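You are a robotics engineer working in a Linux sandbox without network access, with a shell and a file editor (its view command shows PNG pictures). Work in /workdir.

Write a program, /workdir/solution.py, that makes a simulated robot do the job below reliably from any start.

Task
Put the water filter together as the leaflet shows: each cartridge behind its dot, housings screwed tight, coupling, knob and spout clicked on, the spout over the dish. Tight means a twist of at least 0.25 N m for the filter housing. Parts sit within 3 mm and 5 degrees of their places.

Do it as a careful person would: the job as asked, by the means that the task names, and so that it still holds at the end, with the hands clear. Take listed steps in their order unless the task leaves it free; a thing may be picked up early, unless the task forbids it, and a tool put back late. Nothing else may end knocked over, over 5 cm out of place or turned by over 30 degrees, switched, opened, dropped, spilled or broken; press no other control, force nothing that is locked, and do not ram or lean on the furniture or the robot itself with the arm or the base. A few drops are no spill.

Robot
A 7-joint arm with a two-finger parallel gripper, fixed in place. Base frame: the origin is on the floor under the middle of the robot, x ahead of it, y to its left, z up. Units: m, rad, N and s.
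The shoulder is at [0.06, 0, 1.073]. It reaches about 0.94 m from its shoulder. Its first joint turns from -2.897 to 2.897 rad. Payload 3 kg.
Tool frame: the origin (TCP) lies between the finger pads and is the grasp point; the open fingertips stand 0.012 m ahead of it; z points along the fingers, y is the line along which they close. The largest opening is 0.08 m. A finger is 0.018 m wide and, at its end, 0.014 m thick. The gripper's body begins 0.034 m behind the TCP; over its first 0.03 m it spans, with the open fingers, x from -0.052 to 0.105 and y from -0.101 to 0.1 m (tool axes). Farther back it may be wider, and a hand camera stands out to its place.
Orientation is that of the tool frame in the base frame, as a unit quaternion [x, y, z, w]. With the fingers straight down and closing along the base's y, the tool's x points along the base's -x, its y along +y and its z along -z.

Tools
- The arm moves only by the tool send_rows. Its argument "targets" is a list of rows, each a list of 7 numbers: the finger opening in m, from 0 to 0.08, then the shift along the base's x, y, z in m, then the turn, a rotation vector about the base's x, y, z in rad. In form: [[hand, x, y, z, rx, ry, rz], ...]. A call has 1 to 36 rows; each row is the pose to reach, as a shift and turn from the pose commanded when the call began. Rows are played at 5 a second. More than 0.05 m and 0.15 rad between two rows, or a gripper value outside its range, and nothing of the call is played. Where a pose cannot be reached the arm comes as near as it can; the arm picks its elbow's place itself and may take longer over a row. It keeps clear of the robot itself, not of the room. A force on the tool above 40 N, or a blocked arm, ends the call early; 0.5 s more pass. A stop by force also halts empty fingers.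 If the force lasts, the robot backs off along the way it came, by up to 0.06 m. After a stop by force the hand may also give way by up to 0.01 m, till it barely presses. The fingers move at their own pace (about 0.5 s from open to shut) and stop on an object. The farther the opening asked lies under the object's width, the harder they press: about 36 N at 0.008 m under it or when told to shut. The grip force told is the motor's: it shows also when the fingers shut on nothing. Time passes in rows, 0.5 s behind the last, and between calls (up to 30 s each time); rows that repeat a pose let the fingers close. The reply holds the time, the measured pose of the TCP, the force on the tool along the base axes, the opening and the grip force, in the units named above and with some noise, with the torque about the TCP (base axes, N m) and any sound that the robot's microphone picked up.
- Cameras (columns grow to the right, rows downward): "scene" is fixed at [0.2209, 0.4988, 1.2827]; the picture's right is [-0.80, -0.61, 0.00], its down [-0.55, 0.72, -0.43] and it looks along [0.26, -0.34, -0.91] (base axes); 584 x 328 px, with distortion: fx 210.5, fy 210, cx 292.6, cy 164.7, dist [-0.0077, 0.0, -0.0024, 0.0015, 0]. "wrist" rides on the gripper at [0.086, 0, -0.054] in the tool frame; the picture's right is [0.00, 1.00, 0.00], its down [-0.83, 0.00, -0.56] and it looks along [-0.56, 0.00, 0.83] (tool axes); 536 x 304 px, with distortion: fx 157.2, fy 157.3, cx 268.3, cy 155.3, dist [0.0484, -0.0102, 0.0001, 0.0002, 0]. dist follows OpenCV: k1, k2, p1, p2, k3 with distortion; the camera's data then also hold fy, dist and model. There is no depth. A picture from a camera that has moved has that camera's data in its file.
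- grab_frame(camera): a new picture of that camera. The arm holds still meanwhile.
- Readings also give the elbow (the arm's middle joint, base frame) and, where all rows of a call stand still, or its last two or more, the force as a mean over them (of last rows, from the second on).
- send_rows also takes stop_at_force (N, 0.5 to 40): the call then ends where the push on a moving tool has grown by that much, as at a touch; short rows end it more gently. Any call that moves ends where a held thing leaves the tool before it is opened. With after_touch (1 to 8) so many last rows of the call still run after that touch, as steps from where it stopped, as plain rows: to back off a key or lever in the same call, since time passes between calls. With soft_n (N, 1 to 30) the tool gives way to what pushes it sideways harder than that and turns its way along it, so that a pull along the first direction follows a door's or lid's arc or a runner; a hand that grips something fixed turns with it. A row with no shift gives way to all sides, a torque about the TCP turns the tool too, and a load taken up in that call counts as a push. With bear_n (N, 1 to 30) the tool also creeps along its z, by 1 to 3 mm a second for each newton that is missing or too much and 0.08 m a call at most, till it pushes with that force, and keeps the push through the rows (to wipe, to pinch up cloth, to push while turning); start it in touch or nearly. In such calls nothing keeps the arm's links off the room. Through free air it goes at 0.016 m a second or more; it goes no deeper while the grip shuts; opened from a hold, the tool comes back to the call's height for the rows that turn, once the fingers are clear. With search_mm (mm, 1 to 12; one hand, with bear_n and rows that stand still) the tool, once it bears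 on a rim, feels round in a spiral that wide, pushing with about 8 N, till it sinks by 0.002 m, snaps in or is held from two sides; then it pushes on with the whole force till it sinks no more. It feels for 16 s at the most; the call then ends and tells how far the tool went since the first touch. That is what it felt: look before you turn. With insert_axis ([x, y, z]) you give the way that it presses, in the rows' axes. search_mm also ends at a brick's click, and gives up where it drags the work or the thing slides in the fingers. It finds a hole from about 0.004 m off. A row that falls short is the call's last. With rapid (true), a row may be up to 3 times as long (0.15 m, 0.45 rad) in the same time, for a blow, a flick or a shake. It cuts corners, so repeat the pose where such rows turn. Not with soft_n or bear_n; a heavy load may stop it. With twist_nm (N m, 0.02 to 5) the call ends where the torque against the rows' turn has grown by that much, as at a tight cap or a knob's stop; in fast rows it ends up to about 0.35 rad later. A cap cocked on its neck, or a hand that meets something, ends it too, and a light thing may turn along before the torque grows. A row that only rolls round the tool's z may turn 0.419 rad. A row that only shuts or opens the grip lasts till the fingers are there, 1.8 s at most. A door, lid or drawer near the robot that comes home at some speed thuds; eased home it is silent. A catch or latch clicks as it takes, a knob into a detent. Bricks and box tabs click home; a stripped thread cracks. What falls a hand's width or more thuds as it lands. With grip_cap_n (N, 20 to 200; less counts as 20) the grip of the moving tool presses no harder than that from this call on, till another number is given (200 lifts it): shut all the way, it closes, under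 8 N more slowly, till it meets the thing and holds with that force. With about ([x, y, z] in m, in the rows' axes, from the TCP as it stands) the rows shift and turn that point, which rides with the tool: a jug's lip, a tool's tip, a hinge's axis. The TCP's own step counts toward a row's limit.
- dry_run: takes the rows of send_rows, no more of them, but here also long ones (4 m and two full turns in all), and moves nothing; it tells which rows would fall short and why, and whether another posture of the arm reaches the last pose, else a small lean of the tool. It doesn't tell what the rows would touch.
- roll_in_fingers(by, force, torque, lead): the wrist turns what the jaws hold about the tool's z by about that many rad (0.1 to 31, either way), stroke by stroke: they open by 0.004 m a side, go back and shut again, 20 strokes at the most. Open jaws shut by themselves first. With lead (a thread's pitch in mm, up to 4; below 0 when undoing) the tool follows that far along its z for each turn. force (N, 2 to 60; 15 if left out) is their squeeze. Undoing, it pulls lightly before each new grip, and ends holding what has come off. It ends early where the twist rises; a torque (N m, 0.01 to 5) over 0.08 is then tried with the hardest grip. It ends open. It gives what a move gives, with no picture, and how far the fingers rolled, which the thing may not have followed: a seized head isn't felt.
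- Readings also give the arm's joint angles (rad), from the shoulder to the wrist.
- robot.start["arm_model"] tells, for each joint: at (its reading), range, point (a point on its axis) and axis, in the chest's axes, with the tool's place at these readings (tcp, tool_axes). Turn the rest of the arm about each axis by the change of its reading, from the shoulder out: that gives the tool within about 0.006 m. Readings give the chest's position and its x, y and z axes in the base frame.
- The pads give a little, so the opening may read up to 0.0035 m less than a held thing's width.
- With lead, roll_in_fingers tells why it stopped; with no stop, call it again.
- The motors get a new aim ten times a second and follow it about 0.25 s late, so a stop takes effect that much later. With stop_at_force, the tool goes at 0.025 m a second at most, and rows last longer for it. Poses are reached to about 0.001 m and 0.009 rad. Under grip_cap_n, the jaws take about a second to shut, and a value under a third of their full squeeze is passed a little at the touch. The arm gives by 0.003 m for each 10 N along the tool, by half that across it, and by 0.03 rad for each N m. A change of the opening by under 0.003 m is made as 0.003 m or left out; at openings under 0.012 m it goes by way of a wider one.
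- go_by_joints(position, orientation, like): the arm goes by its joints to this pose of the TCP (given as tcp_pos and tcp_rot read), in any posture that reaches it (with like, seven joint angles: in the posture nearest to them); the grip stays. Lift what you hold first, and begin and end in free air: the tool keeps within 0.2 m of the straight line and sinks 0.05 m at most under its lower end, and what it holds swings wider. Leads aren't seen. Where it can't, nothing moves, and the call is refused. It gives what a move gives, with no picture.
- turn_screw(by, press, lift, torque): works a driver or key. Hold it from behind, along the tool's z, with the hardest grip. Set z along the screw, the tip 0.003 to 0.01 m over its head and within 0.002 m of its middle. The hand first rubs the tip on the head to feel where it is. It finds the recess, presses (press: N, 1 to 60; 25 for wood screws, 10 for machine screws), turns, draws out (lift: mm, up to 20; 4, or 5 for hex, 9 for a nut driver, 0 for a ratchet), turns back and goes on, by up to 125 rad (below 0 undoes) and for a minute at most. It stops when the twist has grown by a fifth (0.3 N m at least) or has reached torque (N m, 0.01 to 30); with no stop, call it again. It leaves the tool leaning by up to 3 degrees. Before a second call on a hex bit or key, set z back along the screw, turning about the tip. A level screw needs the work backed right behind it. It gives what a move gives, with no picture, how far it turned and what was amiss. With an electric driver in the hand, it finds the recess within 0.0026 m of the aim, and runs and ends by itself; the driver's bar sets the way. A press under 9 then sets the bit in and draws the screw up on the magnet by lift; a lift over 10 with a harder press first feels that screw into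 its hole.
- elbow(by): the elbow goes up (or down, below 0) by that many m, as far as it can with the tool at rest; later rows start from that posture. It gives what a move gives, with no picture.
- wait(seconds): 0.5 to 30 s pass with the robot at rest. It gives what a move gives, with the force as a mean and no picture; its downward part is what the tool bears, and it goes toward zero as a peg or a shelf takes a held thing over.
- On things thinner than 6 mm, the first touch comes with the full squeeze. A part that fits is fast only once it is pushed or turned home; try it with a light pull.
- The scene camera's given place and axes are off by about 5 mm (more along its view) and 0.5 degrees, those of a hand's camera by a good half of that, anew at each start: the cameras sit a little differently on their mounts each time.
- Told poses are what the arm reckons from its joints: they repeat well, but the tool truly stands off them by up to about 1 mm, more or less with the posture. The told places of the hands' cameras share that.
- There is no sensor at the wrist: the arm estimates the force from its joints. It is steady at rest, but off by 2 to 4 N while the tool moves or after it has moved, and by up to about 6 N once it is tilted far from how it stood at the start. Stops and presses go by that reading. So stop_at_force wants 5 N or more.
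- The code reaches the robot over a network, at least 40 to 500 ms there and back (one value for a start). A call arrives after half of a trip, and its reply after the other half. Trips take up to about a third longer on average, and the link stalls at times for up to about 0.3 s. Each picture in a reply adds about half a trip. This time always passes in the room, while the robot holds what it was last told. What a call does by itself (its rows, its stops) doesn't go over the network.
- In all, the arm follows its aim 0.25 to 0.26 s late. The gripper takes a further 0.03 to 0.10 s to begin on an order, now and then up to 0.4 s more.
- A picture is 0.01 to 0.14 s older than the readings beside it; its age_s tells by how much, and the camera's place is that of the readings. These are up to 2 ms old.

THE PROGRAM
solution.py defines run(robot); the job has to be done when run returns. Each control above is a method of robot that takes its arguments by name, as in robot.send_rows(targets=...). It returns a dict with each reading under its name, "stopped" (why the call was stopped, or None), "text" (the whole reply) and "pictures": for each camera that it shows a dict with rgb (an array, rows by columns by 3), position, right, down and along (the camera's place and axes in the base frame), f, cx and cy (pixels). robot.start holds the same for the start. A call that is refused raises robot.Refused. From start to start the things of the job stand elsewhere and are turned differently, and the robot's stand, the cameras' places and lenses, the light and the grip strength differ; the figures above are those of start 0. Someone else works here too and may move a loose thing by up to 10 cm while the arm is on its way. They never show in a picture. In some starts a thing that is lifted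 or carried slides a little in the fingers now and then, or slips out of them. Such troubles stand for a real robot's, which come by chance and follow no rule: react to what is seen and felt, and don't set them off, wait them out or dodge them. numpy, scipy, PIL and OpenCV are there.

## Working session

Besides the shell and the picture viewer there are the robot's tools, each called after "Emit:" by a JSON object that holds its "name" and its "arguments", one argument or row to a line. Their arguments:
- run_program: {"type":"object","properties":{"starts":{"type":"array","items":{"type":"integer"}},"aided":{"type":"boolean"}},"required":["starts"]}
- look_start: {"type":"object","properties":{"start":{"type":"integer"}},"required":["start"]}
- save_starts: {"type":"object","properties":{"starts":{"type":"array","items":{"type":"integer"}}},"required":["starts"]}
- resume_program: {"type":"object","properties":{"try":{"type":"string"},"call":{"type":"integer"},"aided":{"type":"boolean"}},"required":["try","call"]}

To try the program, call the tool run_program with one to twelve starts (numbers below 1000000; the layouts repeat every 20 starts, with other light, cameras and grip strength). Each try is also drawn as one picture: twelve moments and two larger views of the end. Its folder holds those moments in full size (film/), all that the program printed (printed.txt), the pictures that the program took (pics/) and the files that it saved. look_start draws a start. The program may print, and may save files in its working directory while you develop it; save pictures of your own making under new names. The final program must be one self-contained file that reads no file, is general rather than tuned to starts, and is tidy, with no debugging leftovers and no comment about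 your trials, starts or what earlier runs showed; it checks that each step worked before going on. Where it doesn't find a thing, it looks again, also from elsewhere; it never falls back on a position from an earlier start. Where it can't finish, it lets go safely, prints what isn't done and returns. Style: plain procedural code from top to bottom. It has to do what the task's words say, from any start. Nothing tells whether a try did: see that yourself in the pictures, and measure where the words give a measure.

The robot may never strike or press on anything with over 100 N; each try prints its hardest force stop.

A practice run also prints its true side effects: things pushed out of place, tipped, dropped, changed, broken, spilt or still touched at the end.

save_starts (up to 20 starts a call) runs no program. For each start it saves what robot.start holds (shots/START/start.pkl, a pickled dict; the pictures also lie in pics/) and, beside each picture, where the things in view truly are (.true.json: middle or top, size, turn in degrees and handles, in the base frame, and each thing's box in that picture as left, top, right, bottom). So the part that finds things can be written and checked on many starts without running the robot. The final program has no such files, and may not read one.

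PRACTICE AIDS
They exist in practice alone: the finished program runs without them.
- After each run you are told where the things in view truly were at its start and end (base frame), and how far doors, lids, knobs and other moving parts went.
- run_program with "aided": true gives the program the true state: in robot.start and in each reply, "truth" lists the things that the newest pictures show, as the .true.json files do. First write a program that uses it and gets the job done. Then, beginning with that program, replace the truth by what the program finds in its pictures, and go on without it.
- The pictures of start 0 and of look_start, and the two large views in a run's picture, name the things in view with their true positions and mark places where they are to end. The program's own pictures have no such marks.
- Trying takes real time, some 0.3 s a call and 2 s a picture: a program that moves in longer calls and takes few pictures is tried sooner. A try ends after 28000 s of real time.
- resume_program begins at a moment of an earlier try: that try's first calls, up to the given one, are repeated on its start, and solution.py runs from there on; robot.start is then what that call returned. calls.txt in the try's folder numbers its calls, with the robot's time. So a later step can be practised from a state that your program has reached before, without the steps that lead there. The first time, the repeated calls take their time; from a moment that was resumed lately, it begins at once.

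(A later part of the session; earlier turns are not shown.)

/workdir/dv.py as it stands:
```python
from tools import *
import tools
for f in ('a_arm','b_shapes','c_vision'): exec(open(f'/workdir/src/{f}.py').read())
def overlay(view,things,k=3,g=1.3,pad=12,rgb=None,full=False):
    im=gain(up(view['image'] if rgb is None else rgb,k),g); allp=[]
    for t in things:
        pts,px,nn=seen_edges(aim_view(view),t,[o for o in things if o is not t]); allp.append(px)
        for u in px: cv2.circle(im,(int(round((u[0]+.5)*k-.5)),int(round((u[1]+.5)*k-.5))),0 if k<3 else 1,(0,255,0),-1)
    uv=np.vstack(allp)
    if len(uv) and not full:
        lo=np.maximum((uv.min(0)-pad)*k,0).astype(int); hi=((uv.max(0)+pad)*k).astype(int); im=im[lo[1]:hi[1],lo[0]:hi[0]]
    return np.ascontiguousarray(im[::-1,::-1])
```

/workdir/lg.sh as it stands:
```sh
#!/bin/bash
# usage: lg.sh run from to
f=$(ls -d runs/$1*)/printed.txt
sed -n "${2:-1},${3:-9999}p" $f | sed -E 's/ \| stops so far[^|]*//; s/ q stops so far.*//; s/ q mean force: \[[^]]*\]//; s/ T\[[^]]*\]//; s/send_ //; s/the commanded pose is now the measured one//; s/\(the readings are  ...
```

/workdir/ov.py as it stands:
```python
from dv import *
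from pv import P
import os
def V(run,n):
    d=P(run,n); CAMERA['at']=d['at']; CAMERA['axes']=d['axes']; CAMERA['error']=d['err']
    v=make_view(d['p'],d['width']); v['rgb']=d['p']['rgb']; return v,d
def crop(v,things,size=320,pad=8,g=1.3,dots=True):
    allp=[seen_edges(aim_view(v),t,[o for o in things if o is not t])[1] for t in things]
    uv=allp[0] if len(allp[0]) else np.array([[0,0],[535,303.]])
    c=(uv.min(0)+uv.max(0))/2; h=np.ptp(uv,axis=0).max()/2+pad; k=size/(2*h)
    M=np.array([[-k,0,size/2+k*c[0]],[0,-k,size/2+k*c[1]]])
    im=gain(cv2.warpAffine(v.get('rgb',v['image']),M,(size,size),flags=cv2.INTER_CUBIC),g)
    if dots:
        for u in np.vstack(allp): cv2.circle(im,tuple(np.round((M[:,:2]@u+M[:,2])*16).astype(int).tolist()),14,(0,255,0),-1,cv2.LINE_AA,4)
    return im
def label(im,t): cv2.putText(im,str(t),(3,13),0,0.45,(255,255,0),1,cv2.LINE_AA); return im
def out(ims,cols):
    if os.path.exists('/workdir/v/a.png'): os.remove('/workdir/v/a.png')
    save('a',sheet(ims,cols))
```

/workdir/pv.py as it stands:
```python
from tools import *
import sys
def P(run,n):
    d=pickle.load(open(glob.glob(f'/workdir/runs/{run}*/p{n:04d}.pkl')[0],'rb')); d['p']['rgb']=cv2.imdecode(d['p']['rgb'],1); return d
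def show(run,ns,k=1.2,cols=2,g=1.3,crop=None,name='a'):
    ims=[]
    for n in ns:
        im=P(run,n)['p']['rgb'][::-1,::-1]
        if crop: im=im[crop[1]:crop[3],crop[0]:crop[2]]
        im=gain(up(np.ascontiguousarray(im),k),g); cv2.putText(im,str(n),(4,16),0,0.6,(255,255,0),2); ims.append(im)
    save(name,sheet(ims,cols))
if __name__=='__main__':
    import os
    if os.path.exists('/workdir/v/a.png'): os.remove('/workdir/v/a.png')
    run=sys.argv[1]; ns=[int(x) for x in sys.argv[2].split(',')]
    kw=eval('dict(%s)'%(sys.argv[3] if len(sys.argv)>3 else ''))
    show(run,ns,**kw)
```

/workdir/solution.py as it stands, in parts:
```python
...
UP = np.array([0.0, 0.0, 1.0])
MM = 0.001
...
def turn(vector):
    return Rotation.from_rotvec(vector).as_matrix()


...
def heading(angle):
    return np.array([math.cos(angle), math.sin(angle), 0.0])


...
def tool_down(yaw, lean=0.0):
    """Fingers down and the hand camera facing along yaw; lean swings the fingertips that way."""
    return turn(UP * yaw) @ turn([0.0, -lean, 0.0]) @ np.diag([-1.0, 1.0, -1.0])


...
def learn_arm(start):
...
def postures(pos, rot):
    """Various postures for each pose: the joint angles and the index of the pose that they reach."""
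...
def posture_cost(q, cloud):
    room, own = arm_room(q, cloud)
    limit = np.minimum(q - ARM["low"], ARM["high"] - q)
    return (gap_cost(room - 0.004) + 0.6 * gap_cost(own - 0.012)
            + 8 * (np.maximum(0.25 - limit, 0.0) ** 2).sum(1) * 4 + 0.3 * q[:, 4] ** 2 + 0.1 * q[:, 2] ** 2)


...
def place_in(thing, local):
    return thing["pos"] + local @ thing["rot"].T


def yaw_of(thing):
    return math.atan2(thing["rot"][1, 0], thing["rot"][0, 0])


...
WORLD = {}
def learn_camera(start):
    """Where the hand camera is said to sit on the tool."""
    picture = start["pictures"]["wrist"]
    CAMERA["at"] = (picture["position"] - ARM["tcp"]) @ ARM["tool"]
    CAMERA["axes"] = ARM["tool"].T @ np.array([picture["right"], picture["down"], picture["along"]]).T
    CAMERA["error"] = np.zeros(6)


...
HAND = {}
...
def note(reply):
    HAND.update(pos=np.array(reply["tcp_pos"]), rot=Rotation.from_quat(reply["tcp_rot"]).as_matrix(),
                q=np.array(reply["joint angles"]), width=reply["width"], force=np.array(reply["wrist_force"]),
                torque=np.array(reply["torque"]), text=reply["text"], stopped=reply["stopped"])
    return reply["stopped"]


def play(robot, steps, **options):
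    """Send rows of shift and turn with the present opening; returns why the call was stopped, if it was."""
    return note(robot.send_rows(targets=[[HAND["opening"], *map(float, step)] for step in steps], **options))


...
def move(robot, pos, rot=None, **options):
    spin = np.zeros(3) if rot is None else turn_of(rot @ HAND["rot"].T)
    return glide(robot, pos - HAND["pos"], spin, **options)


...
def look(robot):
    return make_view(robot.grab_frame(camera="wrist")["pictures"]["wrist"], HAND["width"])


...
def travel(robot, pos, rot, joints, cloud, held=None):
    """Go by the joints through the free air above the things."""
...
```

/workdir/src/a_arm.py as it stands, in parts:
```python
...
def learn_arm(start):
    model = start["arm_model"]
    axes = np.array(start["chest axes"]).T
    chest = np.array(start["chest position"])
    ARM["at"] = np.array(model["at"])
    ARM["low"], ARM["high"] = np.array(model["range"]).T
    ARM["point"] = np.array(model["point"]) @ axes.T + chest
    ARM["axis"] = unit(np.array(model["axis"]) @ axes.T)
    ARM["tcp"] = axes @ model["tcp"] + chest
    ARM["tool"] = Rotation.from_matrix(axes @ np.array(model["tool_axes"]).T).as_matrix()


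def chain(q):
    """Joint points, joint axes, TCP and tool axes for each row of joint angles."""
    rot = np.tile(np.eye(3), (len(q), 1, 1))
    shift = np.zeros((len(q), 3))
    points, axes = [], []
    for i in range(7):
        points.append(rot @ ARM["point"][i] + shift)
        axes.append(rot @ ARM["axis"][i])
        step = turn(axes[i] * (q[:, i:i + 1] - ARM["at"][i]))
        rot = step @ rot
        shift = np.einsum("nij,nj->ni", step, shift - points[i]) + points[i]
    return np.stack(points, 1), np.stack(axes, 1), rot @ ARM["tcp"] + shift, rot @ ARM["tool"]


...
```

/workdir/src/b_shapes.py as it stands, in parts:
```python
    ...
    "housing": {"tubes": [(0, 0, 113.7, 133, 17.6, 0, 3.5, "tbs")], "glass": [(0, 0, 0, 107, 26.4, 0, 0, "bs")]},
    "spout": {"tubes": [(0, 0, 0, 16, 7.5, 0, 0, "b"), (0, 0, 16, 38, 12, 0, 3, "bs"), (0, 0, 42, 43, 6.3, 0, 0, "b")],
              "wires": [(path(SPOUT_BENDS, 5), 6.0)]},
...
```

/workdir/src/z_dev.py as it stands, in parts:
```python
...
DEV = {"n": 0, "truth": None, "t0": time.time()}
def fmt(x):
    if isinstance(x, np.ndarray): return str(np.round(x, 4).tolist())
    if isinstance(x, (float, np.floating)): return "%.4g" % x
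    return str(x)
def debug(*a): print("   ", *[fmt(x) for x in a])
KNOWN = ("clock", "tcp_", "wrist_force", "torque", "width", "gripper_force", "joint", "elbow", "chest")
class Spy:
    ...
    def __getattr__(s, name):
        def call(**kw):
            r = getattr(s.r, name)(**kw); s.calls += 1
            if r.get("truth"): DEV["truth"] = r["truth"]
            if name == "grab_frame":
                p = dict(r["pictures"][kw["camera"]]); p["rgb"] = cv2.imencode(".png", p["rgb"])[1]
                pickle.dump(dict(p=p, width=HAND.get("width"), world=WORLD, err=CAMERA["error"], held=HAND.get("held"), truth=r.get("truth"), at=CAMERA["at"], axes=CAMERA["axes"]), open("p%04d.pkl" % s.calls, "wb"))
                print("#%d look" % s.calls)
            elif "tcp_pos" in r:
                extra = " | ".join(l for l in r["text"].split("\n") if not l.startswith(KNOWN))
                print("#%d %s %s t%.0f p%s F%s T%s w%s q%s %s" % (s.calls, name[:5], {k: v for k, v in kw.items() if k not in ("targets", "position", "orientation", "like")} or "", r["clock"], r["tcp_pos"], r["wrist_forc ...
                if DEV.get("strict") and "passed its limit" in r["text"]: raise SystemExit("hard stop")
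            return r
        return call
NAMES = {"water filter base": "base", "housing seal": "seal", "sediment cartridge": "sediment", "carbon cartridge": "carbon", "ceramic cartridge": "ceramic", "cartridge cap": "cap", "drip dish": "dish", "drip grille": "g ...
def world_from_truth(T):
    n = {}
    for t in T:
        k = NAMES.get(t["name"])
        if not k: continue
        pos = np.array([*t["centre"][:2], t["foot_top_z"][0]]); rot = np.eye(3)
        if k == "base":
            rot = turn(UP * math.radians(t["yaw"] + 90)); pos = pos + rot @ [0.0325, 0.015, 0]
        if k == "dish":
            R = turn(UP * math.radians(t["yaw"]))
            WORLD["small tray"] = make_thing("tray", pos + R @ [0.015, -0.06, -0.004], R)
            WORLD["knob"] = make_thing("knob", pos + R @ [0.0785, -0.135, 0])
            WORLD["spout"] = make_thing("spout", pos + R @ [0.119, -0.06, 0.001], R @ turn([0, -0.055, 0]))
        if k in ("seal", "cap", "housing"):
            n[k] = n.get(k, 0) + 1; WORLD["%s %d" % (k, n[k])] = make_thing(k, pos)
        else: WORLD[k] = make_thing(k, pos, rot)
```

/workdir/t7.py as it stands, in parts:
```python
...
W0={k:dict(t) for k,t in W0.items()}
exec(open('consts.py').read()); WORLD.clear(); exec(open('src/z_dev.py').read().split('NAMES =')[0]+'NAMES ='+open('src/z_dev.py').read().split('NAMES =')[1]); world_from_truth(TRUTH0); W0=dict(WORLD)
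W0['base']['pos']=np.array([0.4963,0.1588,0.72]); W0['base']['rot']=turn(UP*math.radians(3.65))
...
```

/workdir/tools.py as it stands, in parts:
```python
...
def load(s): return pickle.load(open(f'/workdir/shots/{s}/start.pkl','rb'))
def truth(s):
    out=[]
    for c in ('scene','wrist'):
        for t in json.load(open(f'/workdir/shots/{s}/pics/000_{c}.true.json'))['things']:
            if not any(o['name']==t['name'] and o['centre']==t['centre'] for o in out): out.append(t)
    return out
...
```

View /workdir/v/a.png

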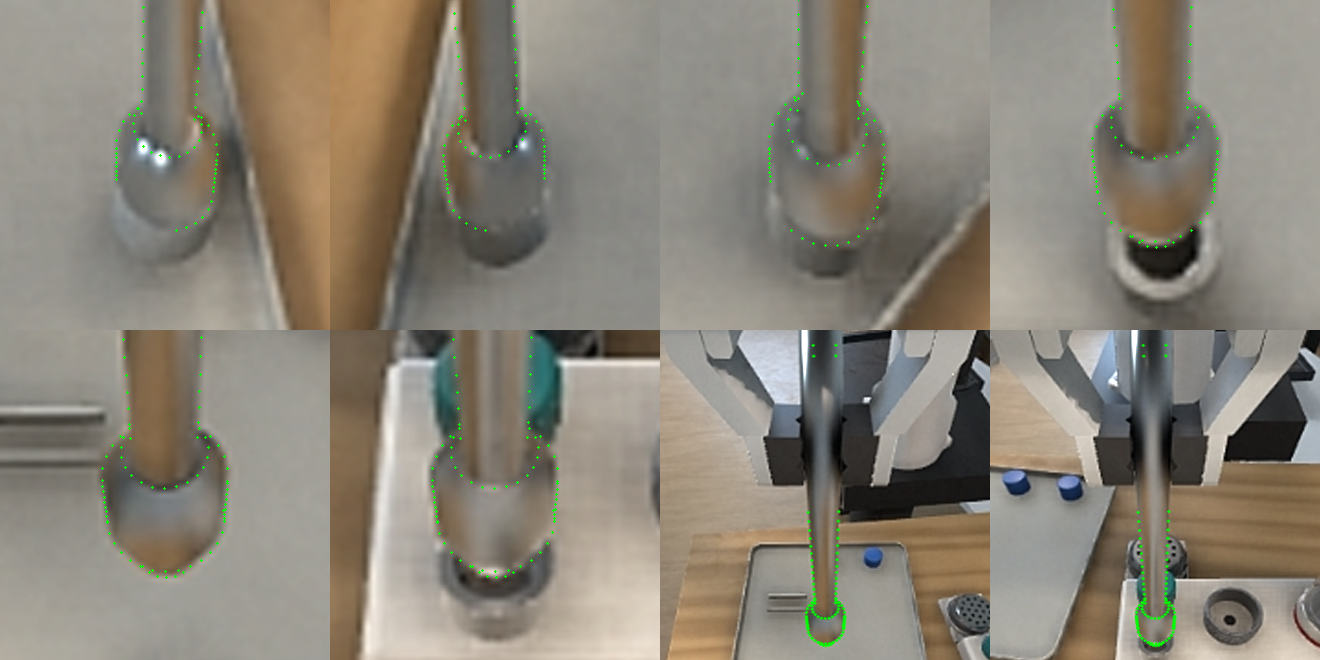

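```bash
cd /workdir; python - <<'E'
s=open('src/b_shapes.py').read()
s=s.replace("128.6","130").replace("-141.2","-141").replace("-141.1","-141").replace("-21.9,","-22,")
s=s.replace('[(0, 0, 0, 16, 7.5, 0, 0, "b"), (0, 0, 16, 38, 12, 0, 3, "bs"), (0, 0, 42, 43, 6.3, 0, 0, "b")]','[(0, 0, 0, 16, 6.3, 0, 0, "b"), (0, 0, 16, 36, 11.9, 0, 3, "tbs"), (0, 0, 42.4, 43.4, 7.9, 0, 0, "b")]')
open('src/b_shapes.py','w').write(s)
from tools import *
for n in range(20):
    st=load(n); T=truth(n); c=np.array(st['chest position'])
    P=np.array([t['centre'] for t in T])-c; b=np.arctan2(P[:,1],P[:,0]-.06); r=np.hypot(P[:,1],P[:,0]-.06)
    cart=[t for t in T if t['name'].endswith(' cartridge')]
    o=''
    if cart:
        a=np.radians(cart[0]['yaw']); o=' '.join(t['name'][:3] for t in sorted(cart,key=lambda t:-(-np.sin(a)*t['centre'][0]+np.cos(a)*t['centre'][1])))
    print(n,np.round(c,3),'tcp',np.round(st['tcp_pos'],2),'q',np.round(st['joint angles'],1),'bear %.2f %.2f r %.2f %.2f'%(b.min(),b.max(),r.min(),r.max()),len(T),o,min(t['foot_top_z'][0] for t in T))
E
```

```text
0 [0.    0.    1.073] tcp [0.15 0.35 1.04] q [ 1.3 -0.5  0.   2.7  0.   1.   1.3] bear -0.78 1.17 r 0.28 0.67 16 car cer sed 0.72
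1 [-0.    -0.     1.073] tcp [0.41 0.23 1.  ] q [ 0.6 -0.3  0.   2.6  0.   0.9  0.6] bear -0.87 1.19 r 0.25 0.69 16 car cer sed 0.72
2 [0.    0.    1.073] tcp [0.26 0.41 0.99] q [ 1.1 -0.2  0.   2.5  0.   0.8  1.1] bear -0.70 1.08 r 0.30 0.73 16 car cer sed 0.72
3 [ 0.    -0.     1.073] tcp [0.02 0.39 1.06] q [ 1.1 -0.5  0.5  2.6  0.3  1.1  1.4] bear 0.08 1.66 r 0.45 0.75 16 car cer sed 0.72
4 [-0.     0.     1.073] tcp [0.22 0.47 0.99] q [ 1.2 -0.   0.   2.4  0.   0.8  1.2] bear -0.33 1.18 r 0.30 0.81 16 car cer sed 0.72
5 [0.    0.    1.073] tcp [0.4  0.11 1.02] q [ 0.3 -0.5  0.   2.7  0.   0.9  0.3] bear -0.94 1.24 r 0.24 0.66 16 car cer sed 0.72
6 [-0.     0.     1.073] tcp [ 0.53 -0.    1.  ] q [ 0.  -0.1 -0.   2.4 -0.   0.8 -0. ] bear -0.69 1.03 r 0.38 0.77 16 car cer sed 0.72
7 [-0.     0.     1.073] tcp [0.42 0.12 1.06] q [ 0.3 -0.5  0.   2.6  0.   1.   0.3] bear -0.72 1.30 r 0.19 0.75 16 car cer sed 0.72
8 [0.    0.    1.073] tcp [0.21 0.38 0.97] q [ 1.2 -0.3  0.   2.6  0.   0.8  1.2] bear 0.02 1.70 r 0.41 0.70 16 car cer sed 0.72
9 [-0.     0.     1.073] tcp [0.33 0.45 1.05] q [ 1.  -0.   0.   2.2  0.   1.   1. ] bear -0.27 1.12 r 0.34 0.86 16 car cer sed 0.72
10 [0.    0.    1.073] tcp [ 0.48 -0.07  0.97] q [ 0.1 -0.2 -0.2  2.6 -0.1  0.8 -0.1] bear -0.97 1.25 r 0.23 0.68 16 car cer sed 0.72
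11 [ 0.    -0.     1.073] tcp [0.21 0.33 0.99] q [ 1.1 -0.5  0.1  2.8  0.   0.8  1.1] bear -0.71 1.29 r 0.17 0.76 16 car cer sed 0.72
12 [-0.    -0.     1.073] tcp [0.48 0.09 0.97] q [ 0.2 -0.2  0.   2.6  0.   0.8  0.2] bear -0.53 1.06 r 0.35 0.80 16 car cer sed 0.72
13 [ 0.    -0.     1.073] tcp [0.5  0.01 1.07] q [ 0.  -0.3  0.   2.4  0.   1.   0. ] bear -0.35 1.24 r 0.23 0.81 16 car cer sed 0.72
14 [0.    0.    1.073] tcp [0.31 0.46 1.  ] q [1.1 0.  0.  2.3 0.  0.9 1.1] bear -0.74 1.12 r 0.33 0.74 16 car cer sed 0.72
15 [0.    0.    1.073] tcp [ 0.48 -0.09  0.99] q [ 0.1 -0.3 -0.3  2.6 -0.1  0.8 -0.1] bear -0.67 1.03 r 0.35 0.75 16 car cer sed 0.72
16 [ 0.    -0.     1.073] tcp [0.2  0.48 1.05] q [ 1.3 -0.1  0.   2.3  0.   1.   1.3] bear -0.77 1.08 r 0.32 0.72 16 car cer sed 0.72
17 [ 0.    -0.     1.073] tcp [0.53 0.07 1.07] q [ 0.1 -0.2  0.   2.3  0.   1.   0.1] bear -0.42 1.19 r 0.28 0.82 16 car cer sed 0.72
18 [ 0.    -0.     1.073] tcp [0.53 0.04 0.97] q [ 0.1 -0.1  0.   2.4  0.   0.8  0.1] bear -0.88 1.23 r 0.21 0.67 16 car cer sed 0.72
19 [ 0.    -0.     1.073] tcp [0.43 0.36 0.99] q [0.8 0.  0.  2.3 0.  0.9 0.8] bear -0.61 1.31 r 0.19 0.78 16 car cer sed 0.72
```

```bash
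cd /workdir; cat > body.py <<'E'
def run(robot):
    robot = Spy(robot); learn_arm(robot.start); learn_camera(robot.start); note(robot.start); HAND["opening"] = 0.08
    DEV["quiet"] = 1
    T = list(DEV["truth"]); none = np.zeros((0, 4))
    move(robot, np.r_[HAND["pos"][:2], 1.1])
    def go(pos, rot):
        q, i = postures(pos[None], rot[None]); q = q[posture_cost(q, none).argmin()]
        travel(robot, pos, rot, q, none); play(robot, np.zeros((1, 6))); look(robot)
        T.extend(DEV["truth"])
    for b in sorted((-0.45, 0.15, 0.75, 1.35), reverse=bool(HAND["q"][0] > 0.45)):
        go(np.array([0.06, 0, 1.1]) + 0.36 * heading(b), tool_down(b, -0.15))
    world_from_truth(list({t["name"]: t for t in T}.values())); base = WORLD["base"]; y = yaw_of(base)
    for local, dy, lean in (((-40, -15, 250), 0, 0.1), ((-40, -60, 200), -1.1, 0.0), ((-40, 30, 200), 1.1, 0.0), ((-40, -15, 200), 0, 0.4), ((-20, -60, 100), 0, 0.0), ((-40, -15, 250), 0, 0.0)):
        go(place_in(base, np.array(local) * MM), tool_down(y + dy, lean))
    for k, o in (("ceramic", 0.005), ("dish", 0)):
        t = [t for t in T if k in t["name"]][0]; a = math.radians(t["yaw"]); c = np.array([*t["centre"][:2], 0.98]) + (turn(UP * a) @ [0.015, -0.06, 0] if k == "dish" else 0)
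        go(c, tool_down(math.atan2(c[1], c[0] - 0.06) * 0.5 + a * 0.5, -0.1))
E
python - <<'E'
s=open('src/z_dev.py').read()
s=s.replace('def debug(*a): print("   ", *[fmt(x) for x in a])','LOG = open("log.txt", "w", buffering=1)\ndef debug(*a): print("   ", *[fmt(x) for x in a], file=LOG)')
s=s.replace('print("#%d look" % s.calls)','print("#%d look" % s.calls, file=LOG)').replace('if name != "send_rows" else "", extra))','if name != "send_rows" else "", extra), file=LOG)')
open('src/z_dev.py','w').write(s)
E
sed -i 's/printed.txt/log.txt/' lg.sh; cat src/[a-d]_*.py src/z_dev.py body.py > solution.py
```

```text
(no output)
```

Emit:
{"name": "run_program", "arguments": {
  "starts": [3,5,7,9,11,14],
  "aided": true
}}

```text
start 3: the program ran to its end; ended at 42 s after 37 calls; force stops 0; side effects: none; picture: runs/022_start3/film.png
truly, at the start (base frame, m): water filter base middle [0.396, 0.464, 0.744], turned -40.0 degrees; housing seal middle [0.0, 0.636, 0.734], turned 45.0 degrees; sediment cartridge middle [0.173, 0.576, 0.775], turned 45.0 degrees; cartridge cap middle [0.485, 0.14, 0.733], turned 47.0 degrees; housing seal middle [0.06, 0.576, 0.734], turned 45.0 degrees; carbon cartridge middle [0.06, 0.689, 0.775], turned 45.0 degrees; cartridge cap middle [0.535, 0.092, 0.733], turned 47.0 degrees; housing seal middle [0.12, 0.516, 0.734], turned 45.0 degrees; ceramic cartridge middle [0.117, 0.633, 0.775], turned 45.0 degrees; cartridge cap middle [0.586, 0.044, 0.733], turned 47.0 degrees; drip dish middle [0.544, 0.188, 0.733], turned 47.0 degrees; drip grille middle [0.631, 0.106, 0.736], turned 47.0 degrees; filter housing middle [0.113, 0.75, 0.79], turned 45.0 degrees; filter housing middle [0.173, 0.689, 0.79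], turned 45.0 degrees; filter housing middle [0.233, 0.629, 0.79], turned 45.0 degrees; inlet coupling middle [0.587, 0.255, 0.738], turned 47.0 degrees
truly, at the end (base frame, m): water filter base middle [0.396, 0.464, 0.744], turned -40.0 degrees; housing seal middle [0.0, 0.636, 0.734], turned 45.0 degrees; sediment cartridge middle [0.173, 0.576, 0.775], turned 45.0 degrees; cartridge cap middle [0.485, 0.14, 0.733], turned 47.0 degrees; housing seal middle [0.06, 0.576, 0.734], turned 45.0 degrees; carbon cartridge middle [0.06, 0.689, 0.775], turned 45.0 degrees; cartridge cap middle [0.535, 0.092, 0.733], turned 47.0 degrees; housing seal middle [0.12, 0.516, 0.734], turned 45.0 degrees; ceramic cartridge middle [0.117, 0.633, 0.775], turned 45.0 degrees; cartridge cap middle [0.586, 0.044, 0.733], turned 47.0 degrees; drip dish middle [0.544, 0.188, 0.733], turned 47.0 degrees; drip grille middle [0.631, 0.106, 0.736], turned 47.0 degrees; filter housing middle [0.113, 0.75, 0.79], turned 45.0 degrees; filter housing middle [0.173, 0.689, 0.79], turned 45.0 degrees; filter housing middle [0.233, 0.629, 0.79], turned 45.0 degrees; inlet coupling middle [0.587, 0.255, 0.738], turned 47.0 degrees

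start 5: the program ran to its end; ended at 44 s after 38 calls; force stops 0; side effects: none; picture: runs/022_start5/film.png
truly, at the start (base frame, m): water filter base middle [0.429, 0.139, 0.744], turned -88.0 degrees; housing seal middle [0.252, 0.565, 0.734], turned -1.0 degrees; sediment cartridge middle [0.328, 0.398, 0.775], turned -1.0 degrees; cartridge cap middle [0.253, -0.141, 0.733], turned 5.0 degrees; housing seal middle [0.25, 0.48, 0.734], turned -1.0 degrees; carbon cartridge middle [0.332, 0.558, 0.775], turned -1.0 degrees; cartridge cap middle [0.259, -0.211, 0.733], turned 5.0 degrees; housing seal middle [0.248, 0.395, 0.734], turned -1.0 degrees; ceramic cartridge middle [0.33, 0.478, 0.775], turned -1.0 degrees; cartridge cap middle [0.265, -0.281, 0.733], turned 5.0 degrees; drip dish middle [0.33, -0.145, 0.733], turned 5.0 degrees; drip grille middle [0.34, -0.264, 0.736], turned 5.0 degrees; filter housing middle [0.412, 0.561, 0.79], turned -1.0 degrees; filter housing middle [0.41, 0.476, 0.79], turned -1.0 degrees; filter housing middle [0.408, 0.391, 0.79], turned -1.0 degrees; inlet coupling middle [0.406, -0.123, 0.738], turned 5.0 degrees
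truly, at the end (base frame, m): water filter base middle [0.429, 0.139, 0.744], turned -88.0 degrees; housing seal middle [0.252, 0.565, 0.734], turned -1.0 degrees; sediment cartridge middle [0.328, 0.398, 0.775], turned -1.0 degrees; cartridge cap middle [0.253, -0.141, 0.733], turned 5.0 degrees; housing seal middle [0.25, 0.48, 0.734], turned -1.0 degrees; carbon cartridge middle [0.332, 0.558, 0.775], turned -1.0 degrees; cartridge cap middle [0.259, -0.211, 0.733], turned 5.0 degrees; housing seal middle [0.248, 0.395, 0.734], turned -1.0 degrees; ceramic cartridge middle [0.33, 0.478, 0.775], turned -1.0 degrees; cartridge cap middle [0.265, -0.281, 0.733], turned 5.0 degrees; drip dish middle [0.33, -0.145, 0.733], turned 5.0 degrees; drip grille middle [0.34, -0.264, 0.736], turned 5.0 degrees; filter housing middle [0.412, 0.561, 0.79], turned -1.0 degrees; filter housing middle [0.41, 0.476, 0.79], turned -1.0 degrees; filter housing middle [0.408, 0.391, 0.79], turned -1.0 degrees; inlet coupling middle [0.406, -0.123, 0.738], turned 5.0 degrees

start 7: the program ran to its end; ended at 44 s after 38 calls; force stops 0; side effects: none; picture: runs/022_start7/film.png
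truly, at the start (base frame, m): water filter base middle [0.404, 0.243, 0.744], turned -94.0 degrees; housing seal middle [0.247, 0.666, 0.734], turned -1.0 degrees; sediment cartridge middle [0.324, 0.5, 0.775], turned -1.0 degrees; cartridge cap middle [0.242, -0.033, 0.733], turned 6.0 degrees; housing seal middle [0.246, 0.581, 0.734], turned -1.0 degrees; carbon cartridge middle [0.327, 0.66, 0.775], turned -1.0 degrees; cartridge cap middle [0.25, -0.103, 0.733], turned 6.0 degrees; housing seal middle [0.244, 0.496, 0.734], turned -1.0 degrees; ceramic cartridge middle [0.326, 0.58, 0.775], turned -1.0 degrees; cartridge cap middle [0.258, -0.172, 0.733], turned 6.0 degrees; drip dish middle [0.319, -0.035, 0.733], turned 6.0 degrees; drip grille middle [0.332, -0.154, 0.736], turned 6.0 degrees; filter housing middle [0.407, 0.664, 0.79], turned -1.0 degrees; filter housing middle [0.405, 0.579, 0.79], turned -1.0 degrees; filter housing middle [0.404, 0.494, 0.79], turned -1.0 degrees; inlet coupling middle [0.395, -0.011, 0.738], turned 6.0 degrees
truly, at the end (base frame, m): water filter base middle [0.404, 0.243, 0.744], turned -94.0 degrees; housing seal middle [0.247, 0.666, 0.734], turned -1.0 degrees; sediment cartridge middle [0.324, 0.5, 0.775], turned -1.0 degrees; cartridge cap middle [0.242, -0.033, 0.733], turned 6.0 degrees; housing seal middle [0.246, 0.581, 0.734], turned -1.0 degrees; carbon cartridge middle [0.327, 0.66, 0.775], turned -1.0 degrees; cartridge cap middle [0.25, -0.103, 0.733], turned 6.0 degrees; housing seal middle [0.244, 0.496, 0.734], turned -1.0 degrees; ceramic cartridge middle [0.326, 0.58, 0.775], turned -1.0 degrees; cartridge cap middle [0.258, -0.172, 0.733], turned 6.0 degrees; drip dish middle [0.319, -0.035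, 0.733], turned 6.0 degrees; drip grille middle [0.332, -0.154, 0.736], turned 6.0 degrees; filter housing middle [0.407, 0.664, 0.79], turned -1.0 degrees; filter housing middle [0.405, 0.579, 0.79], turned -1.0 degrees; filter housing middle [0.404, 0.494, 0.79], turned -1.0 degrees; inlet coupling middle [0.395, -0.011, 0.738], turned 6.0 degrees

start 9: the program ran to its end; ended at 40 s after 37 calls; force stops 0; side effects: none; picture: runs/022_start9/film.png
truly, at the start (base frame, m): water filter base middle [0.579, 0.298, 0.744], turned -102.0 degrees; housing seal middle [0.4, 0.7, 0.734], turned 0.0 degrees; sediment cartridge middle [0.48, 0.535, 0.775], turned 0.0 degrees; cartridge cap middle [0.401, 0.047, 0.733], turned -5.0 degrees; housing seal middle [0.4, 0.615, 0.734], turned 0.0 degrees; carbon cartridge middle [0.48, 0.695, 0.775], turned 0.0 degrees; cartridge cap middle [0.395, -0.023, 0.733], turned -5.0 degrees; housing seal middle [0.4, 0.53, 0.734], turned 0.0 degrees; ceramic cartridge middle [0.48, 0.615, 0.775], turned 0.0 degrees; cartridge cap middle [0.39, -0.093, 0.733], turned -5.0 degrees; drip dish middle [0.476, 0.031, 0.733], turned -5.0 degrees; drip grille middle [0.466, -0.089, 0.736], turned -5.0 degrees; filter housing middle [0.56, 0.7, 0.79], turned 0.0 degrees; filter housing middle [0.56, 0.615, 0.79], turned 0.0 degrees; filter housing middle [0.56, 0.53, 0.79], turned 0.0 degrees; inlet coupling middle [0.555, 0.04, 0.738], turned -5.0 degrees
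truly, at the end (base frame, m): water filter base middle [0.579, 0.298, 0.744], turned -102.0 degrees; housing seal middle [0.4, 0.7, 0.734], turned 0.0 degrees; sediment cartridge middle [0.48, 0.535, 0.775], turned 0.0 degrees; cartridge cap middle [0.401, 0.047, 0.733], turned -5.0 degrees; housing seal middle [0.4, 0.615, 0.734], turned 0.0 degrees; carbon cartridge middle [0.48, 0.695, 0.775], turned 0.0 degrees; cartridge cap middle [0.395, -0.023, 0.733], turned -5.0 degrees; housing seal middle [0.4, 0.53, 0.734], turned 0.0 degrees; ceramic cartridge middle [0.48, 0.615, 0.775], turned 0.0 degrees; cartridge cap middle [0.39, -0.093, 0.733], turned -5.0 degrees; drip dish middle [0.476, 0.031, 0.733], turned -5.0 degrees; drip grille middle [0.466, -0.089, 0.736], turned -5.0 degrees; filter housing middle [0.56, 0.7, 0.79], turned 0.0 degrees; filter housing middle [0.56, 0.615, 0.79], turned 0.0 degrees; filter housing middle [0.56, 0.53, 0.79], turned 0.0 degrees; inlet coupling middle [0.555, 0.04, 0.738], turned -5.0 degrees

start 11: the program ran to its end; ended at 57 s after 38 calls; force stops 0; side effects: none; picture: runs/022_start11/film.png
truly, at the start (base frame, m): water filter base middle [0.436, 0.255, 0.744], turned -94.0 degrees; housing seal middle [0.249, 0.664, 0.734], turned 3.0 degrees; sediment cartridge middle [0.339, 0.504, 0.775], turned 3.0 degrees; cartridge cap middle [0.232, -0.012, 0.733], turned 2.0 degrees; housing seal middle [0.254, 0.579, 0.734], turned 3.0 degrees; carbon cartridge middle [0.329, 0.664, 0.775], turned 3.0 degrees; cartridge cap middle [0.234, -0.082, 0.733], turned 2.0 degrees; housing seal middle [0.259, 0.494, 0.734], turned 3.0 degrees; ceramic cartridge middle [0.334, 0.584, 0.775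], turned 3.0 degrees; cartridge cap middle [0.237, -0.152, 0.733], turned 2.0 degrees; drip dish middle [0.309, -0.02, 0.733], turned 2.0 degrees; drip grille middle [0.312, -0.14, 0.736], turned 2.0 degrees; filter housing middle [0.408, 0.673, 0.79], turned 3.0 degrees; filter housing middle [0.414, 0.589, 0.79], turned 3.0 degrees; filter housing middle [0.419, 0.504, 0.79], turned 3.0 degrees; inlet coupling middle [0.386, -0.002, 0.738], turned 2.0 degrees
truly, at the end (base frame, m): water filter base middle [0.436, 0.255, 0.744], turned -94.0 degrees; cartridge cap middle [0.232, -0.012, 0.733], turned 2.0 degrees; cartridge cap middle [0.234, -0.082, 0.733], turned 2.0 degrees; cartridge cap middle [0.237, -0.152, 0.733], turned 2.0 degrees; drip dish middle [0.309, -0.02, 0.733], turned 2.0 degrees; drip grille middle [0.312, -0.14, 0.736], turned 2.0 degrees; filter housing middle [0.408, 0.673, 0.79], turned 3.0 degrees; filter housing middle [0.414, 0.589, 0.79], turned 3.0 degrees; filter housing middle [0.419, 0.504, 0.79], turned 3.0 degrees; inlet coupling middle [0.386, -0.002, 0.738], turned 2.0 degrees; tap knob middle [0.391, -0.152, 0.736], turned 2.0 degrees; tap spout middle [0.373, -0.078, 0.81], turned -88.0 degrees; tap parts tray middle [0.328, -0.079, 0.731], turned -88.0 degrees

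start 14: the program ran to its end; ended at 45 s after 38 calls; force stops 0; side effects: none; picture: runs/022_start14/film.png
truly, at the start (base frame, m): water filter base middle [0.547, 0.14, 0.744], turned -90.0 degrees; housing seal middle [0.342, 0.582, 0.734], turned 3.0 degrees; sediment cartridge middle [0.429, 0.42, 0.775], turned 3.0 degrees; cartridge cap middle [0.371, -0.119, 0.733], turned -12.0 degrees; housing seal middle [0.346, 0.497, 0.734], turned 3.0 degrees; carbon cartridge middle [0.422, 0.58, 0.775], turned 3.0 degrees; cartridge cap middle [0.356, -0.187, 0.733], turned -12.0 degrees; housing seal middle [0.35, 0.412, 0.734], turned 3.0 degrees; ceramic cartridge middle [0.426, 0.5, 0.775], turned 3.0 degrees; cartridge cap middle [0.341, -0.255, 0.733], turned -12.0 degrees; drip dish middle [0.443, -0.145, 0.733], turned -12.0 degrees; drip grille middle [0.417, -0.262, 0.736], turned -12.0 degrees; filter housing middle [0.502, 0.589, 0.79], turned 3.0 degrees; filter housing middle [0.506, 0.504, 0.79], turned 3.0 degrees; filter housing middle [0.509, 0.419, 0.79], turned 3.0 degrees; inlet coupling middle [0.523, -0.147, 0.738], turned -12.0 degrees
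truly, at the end (base frame, m): water filter base middle [0.547, 0.14, 0.744], turned -90.0 degrees; housing seal middle [0.342, 0.582, 0.734], turned 3.0 degrees; sediment cartridge middle [0.429, 0.42, 0.775], turned 3.0 degrees; cartridge cap middle [0.371, -0.119, 0.733], turned -12.0 degrees; housing seal middle [0.346, 0.497, 0.734], turned 3.0 degrees; cartridge cap middle [0.356, -0.187, 0.733], turned -12.0 degrees; housing seal middle [0.35, 0.412, 0.734], turned 3.0 degrees; ceramic cartridge middle [0.426, 0.5, 0.775], turned 3.0 degrees; cartridge cap middle [0.341, -0.255, 0.733], turned -12.0 degrees; drip dish middle [0.443, -0.145, 0.733], turned -12.0 degrees; drip grille middle [0.417, -0.262, 0.736], turned -12.0 degrees; inlet coupling middle [0.523, -0.147, 0.738], turned -12.0 degrees; tap knob middle [0.49, -0.294, 0.736], turned -12.0 degrees; tap spout middle [0.491, -0.217, 0.81], turned -102.0 degrees; tap parts tray middle [0.448, -0.207, 0.731], turned -102.0 degrees
```

```bash
cd /workdir; cat >> ov.py <<'E'
def nums(run): return [int(f[-8:-4]) for f in sorted(glob.glob(f'/workdir/runs/{run}*/p[0-9]*.pkl'))]
def VS(run,sl=slice(None)): return [V(run,n)[0] for n in nums(run)[sl]]
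E
sed -i "s#/workdir/runs/{run}\*/p{n:04d}.pkl#/workdir/runs/{run}/p{n:04d}.pkl' if '_' in run else f'/workdir/runs/{run}*/p{n:04d}.pkl#" pv.py; sed -i "s#glob.glob(f'/workdir/runs/{run}\*/p\[0-9\]\*.pkl')#glob.glob(f'/workdir/runs/{run}'+('' if '_' in run else '*')+'/p[0-9]*.pkl')#" ov.py
python - <<'E'
from ov import *
ims=[]
for s in (3,5,7,9,11,14):
    vs=VS('022_start%d'%s); ims+=[np.ascontiguousarray(v['rgb'][::-1,::-1]) for v in (vs[1],vs[2],vs[4])]
out(ims,3)
E
```

```text
(no output)
```

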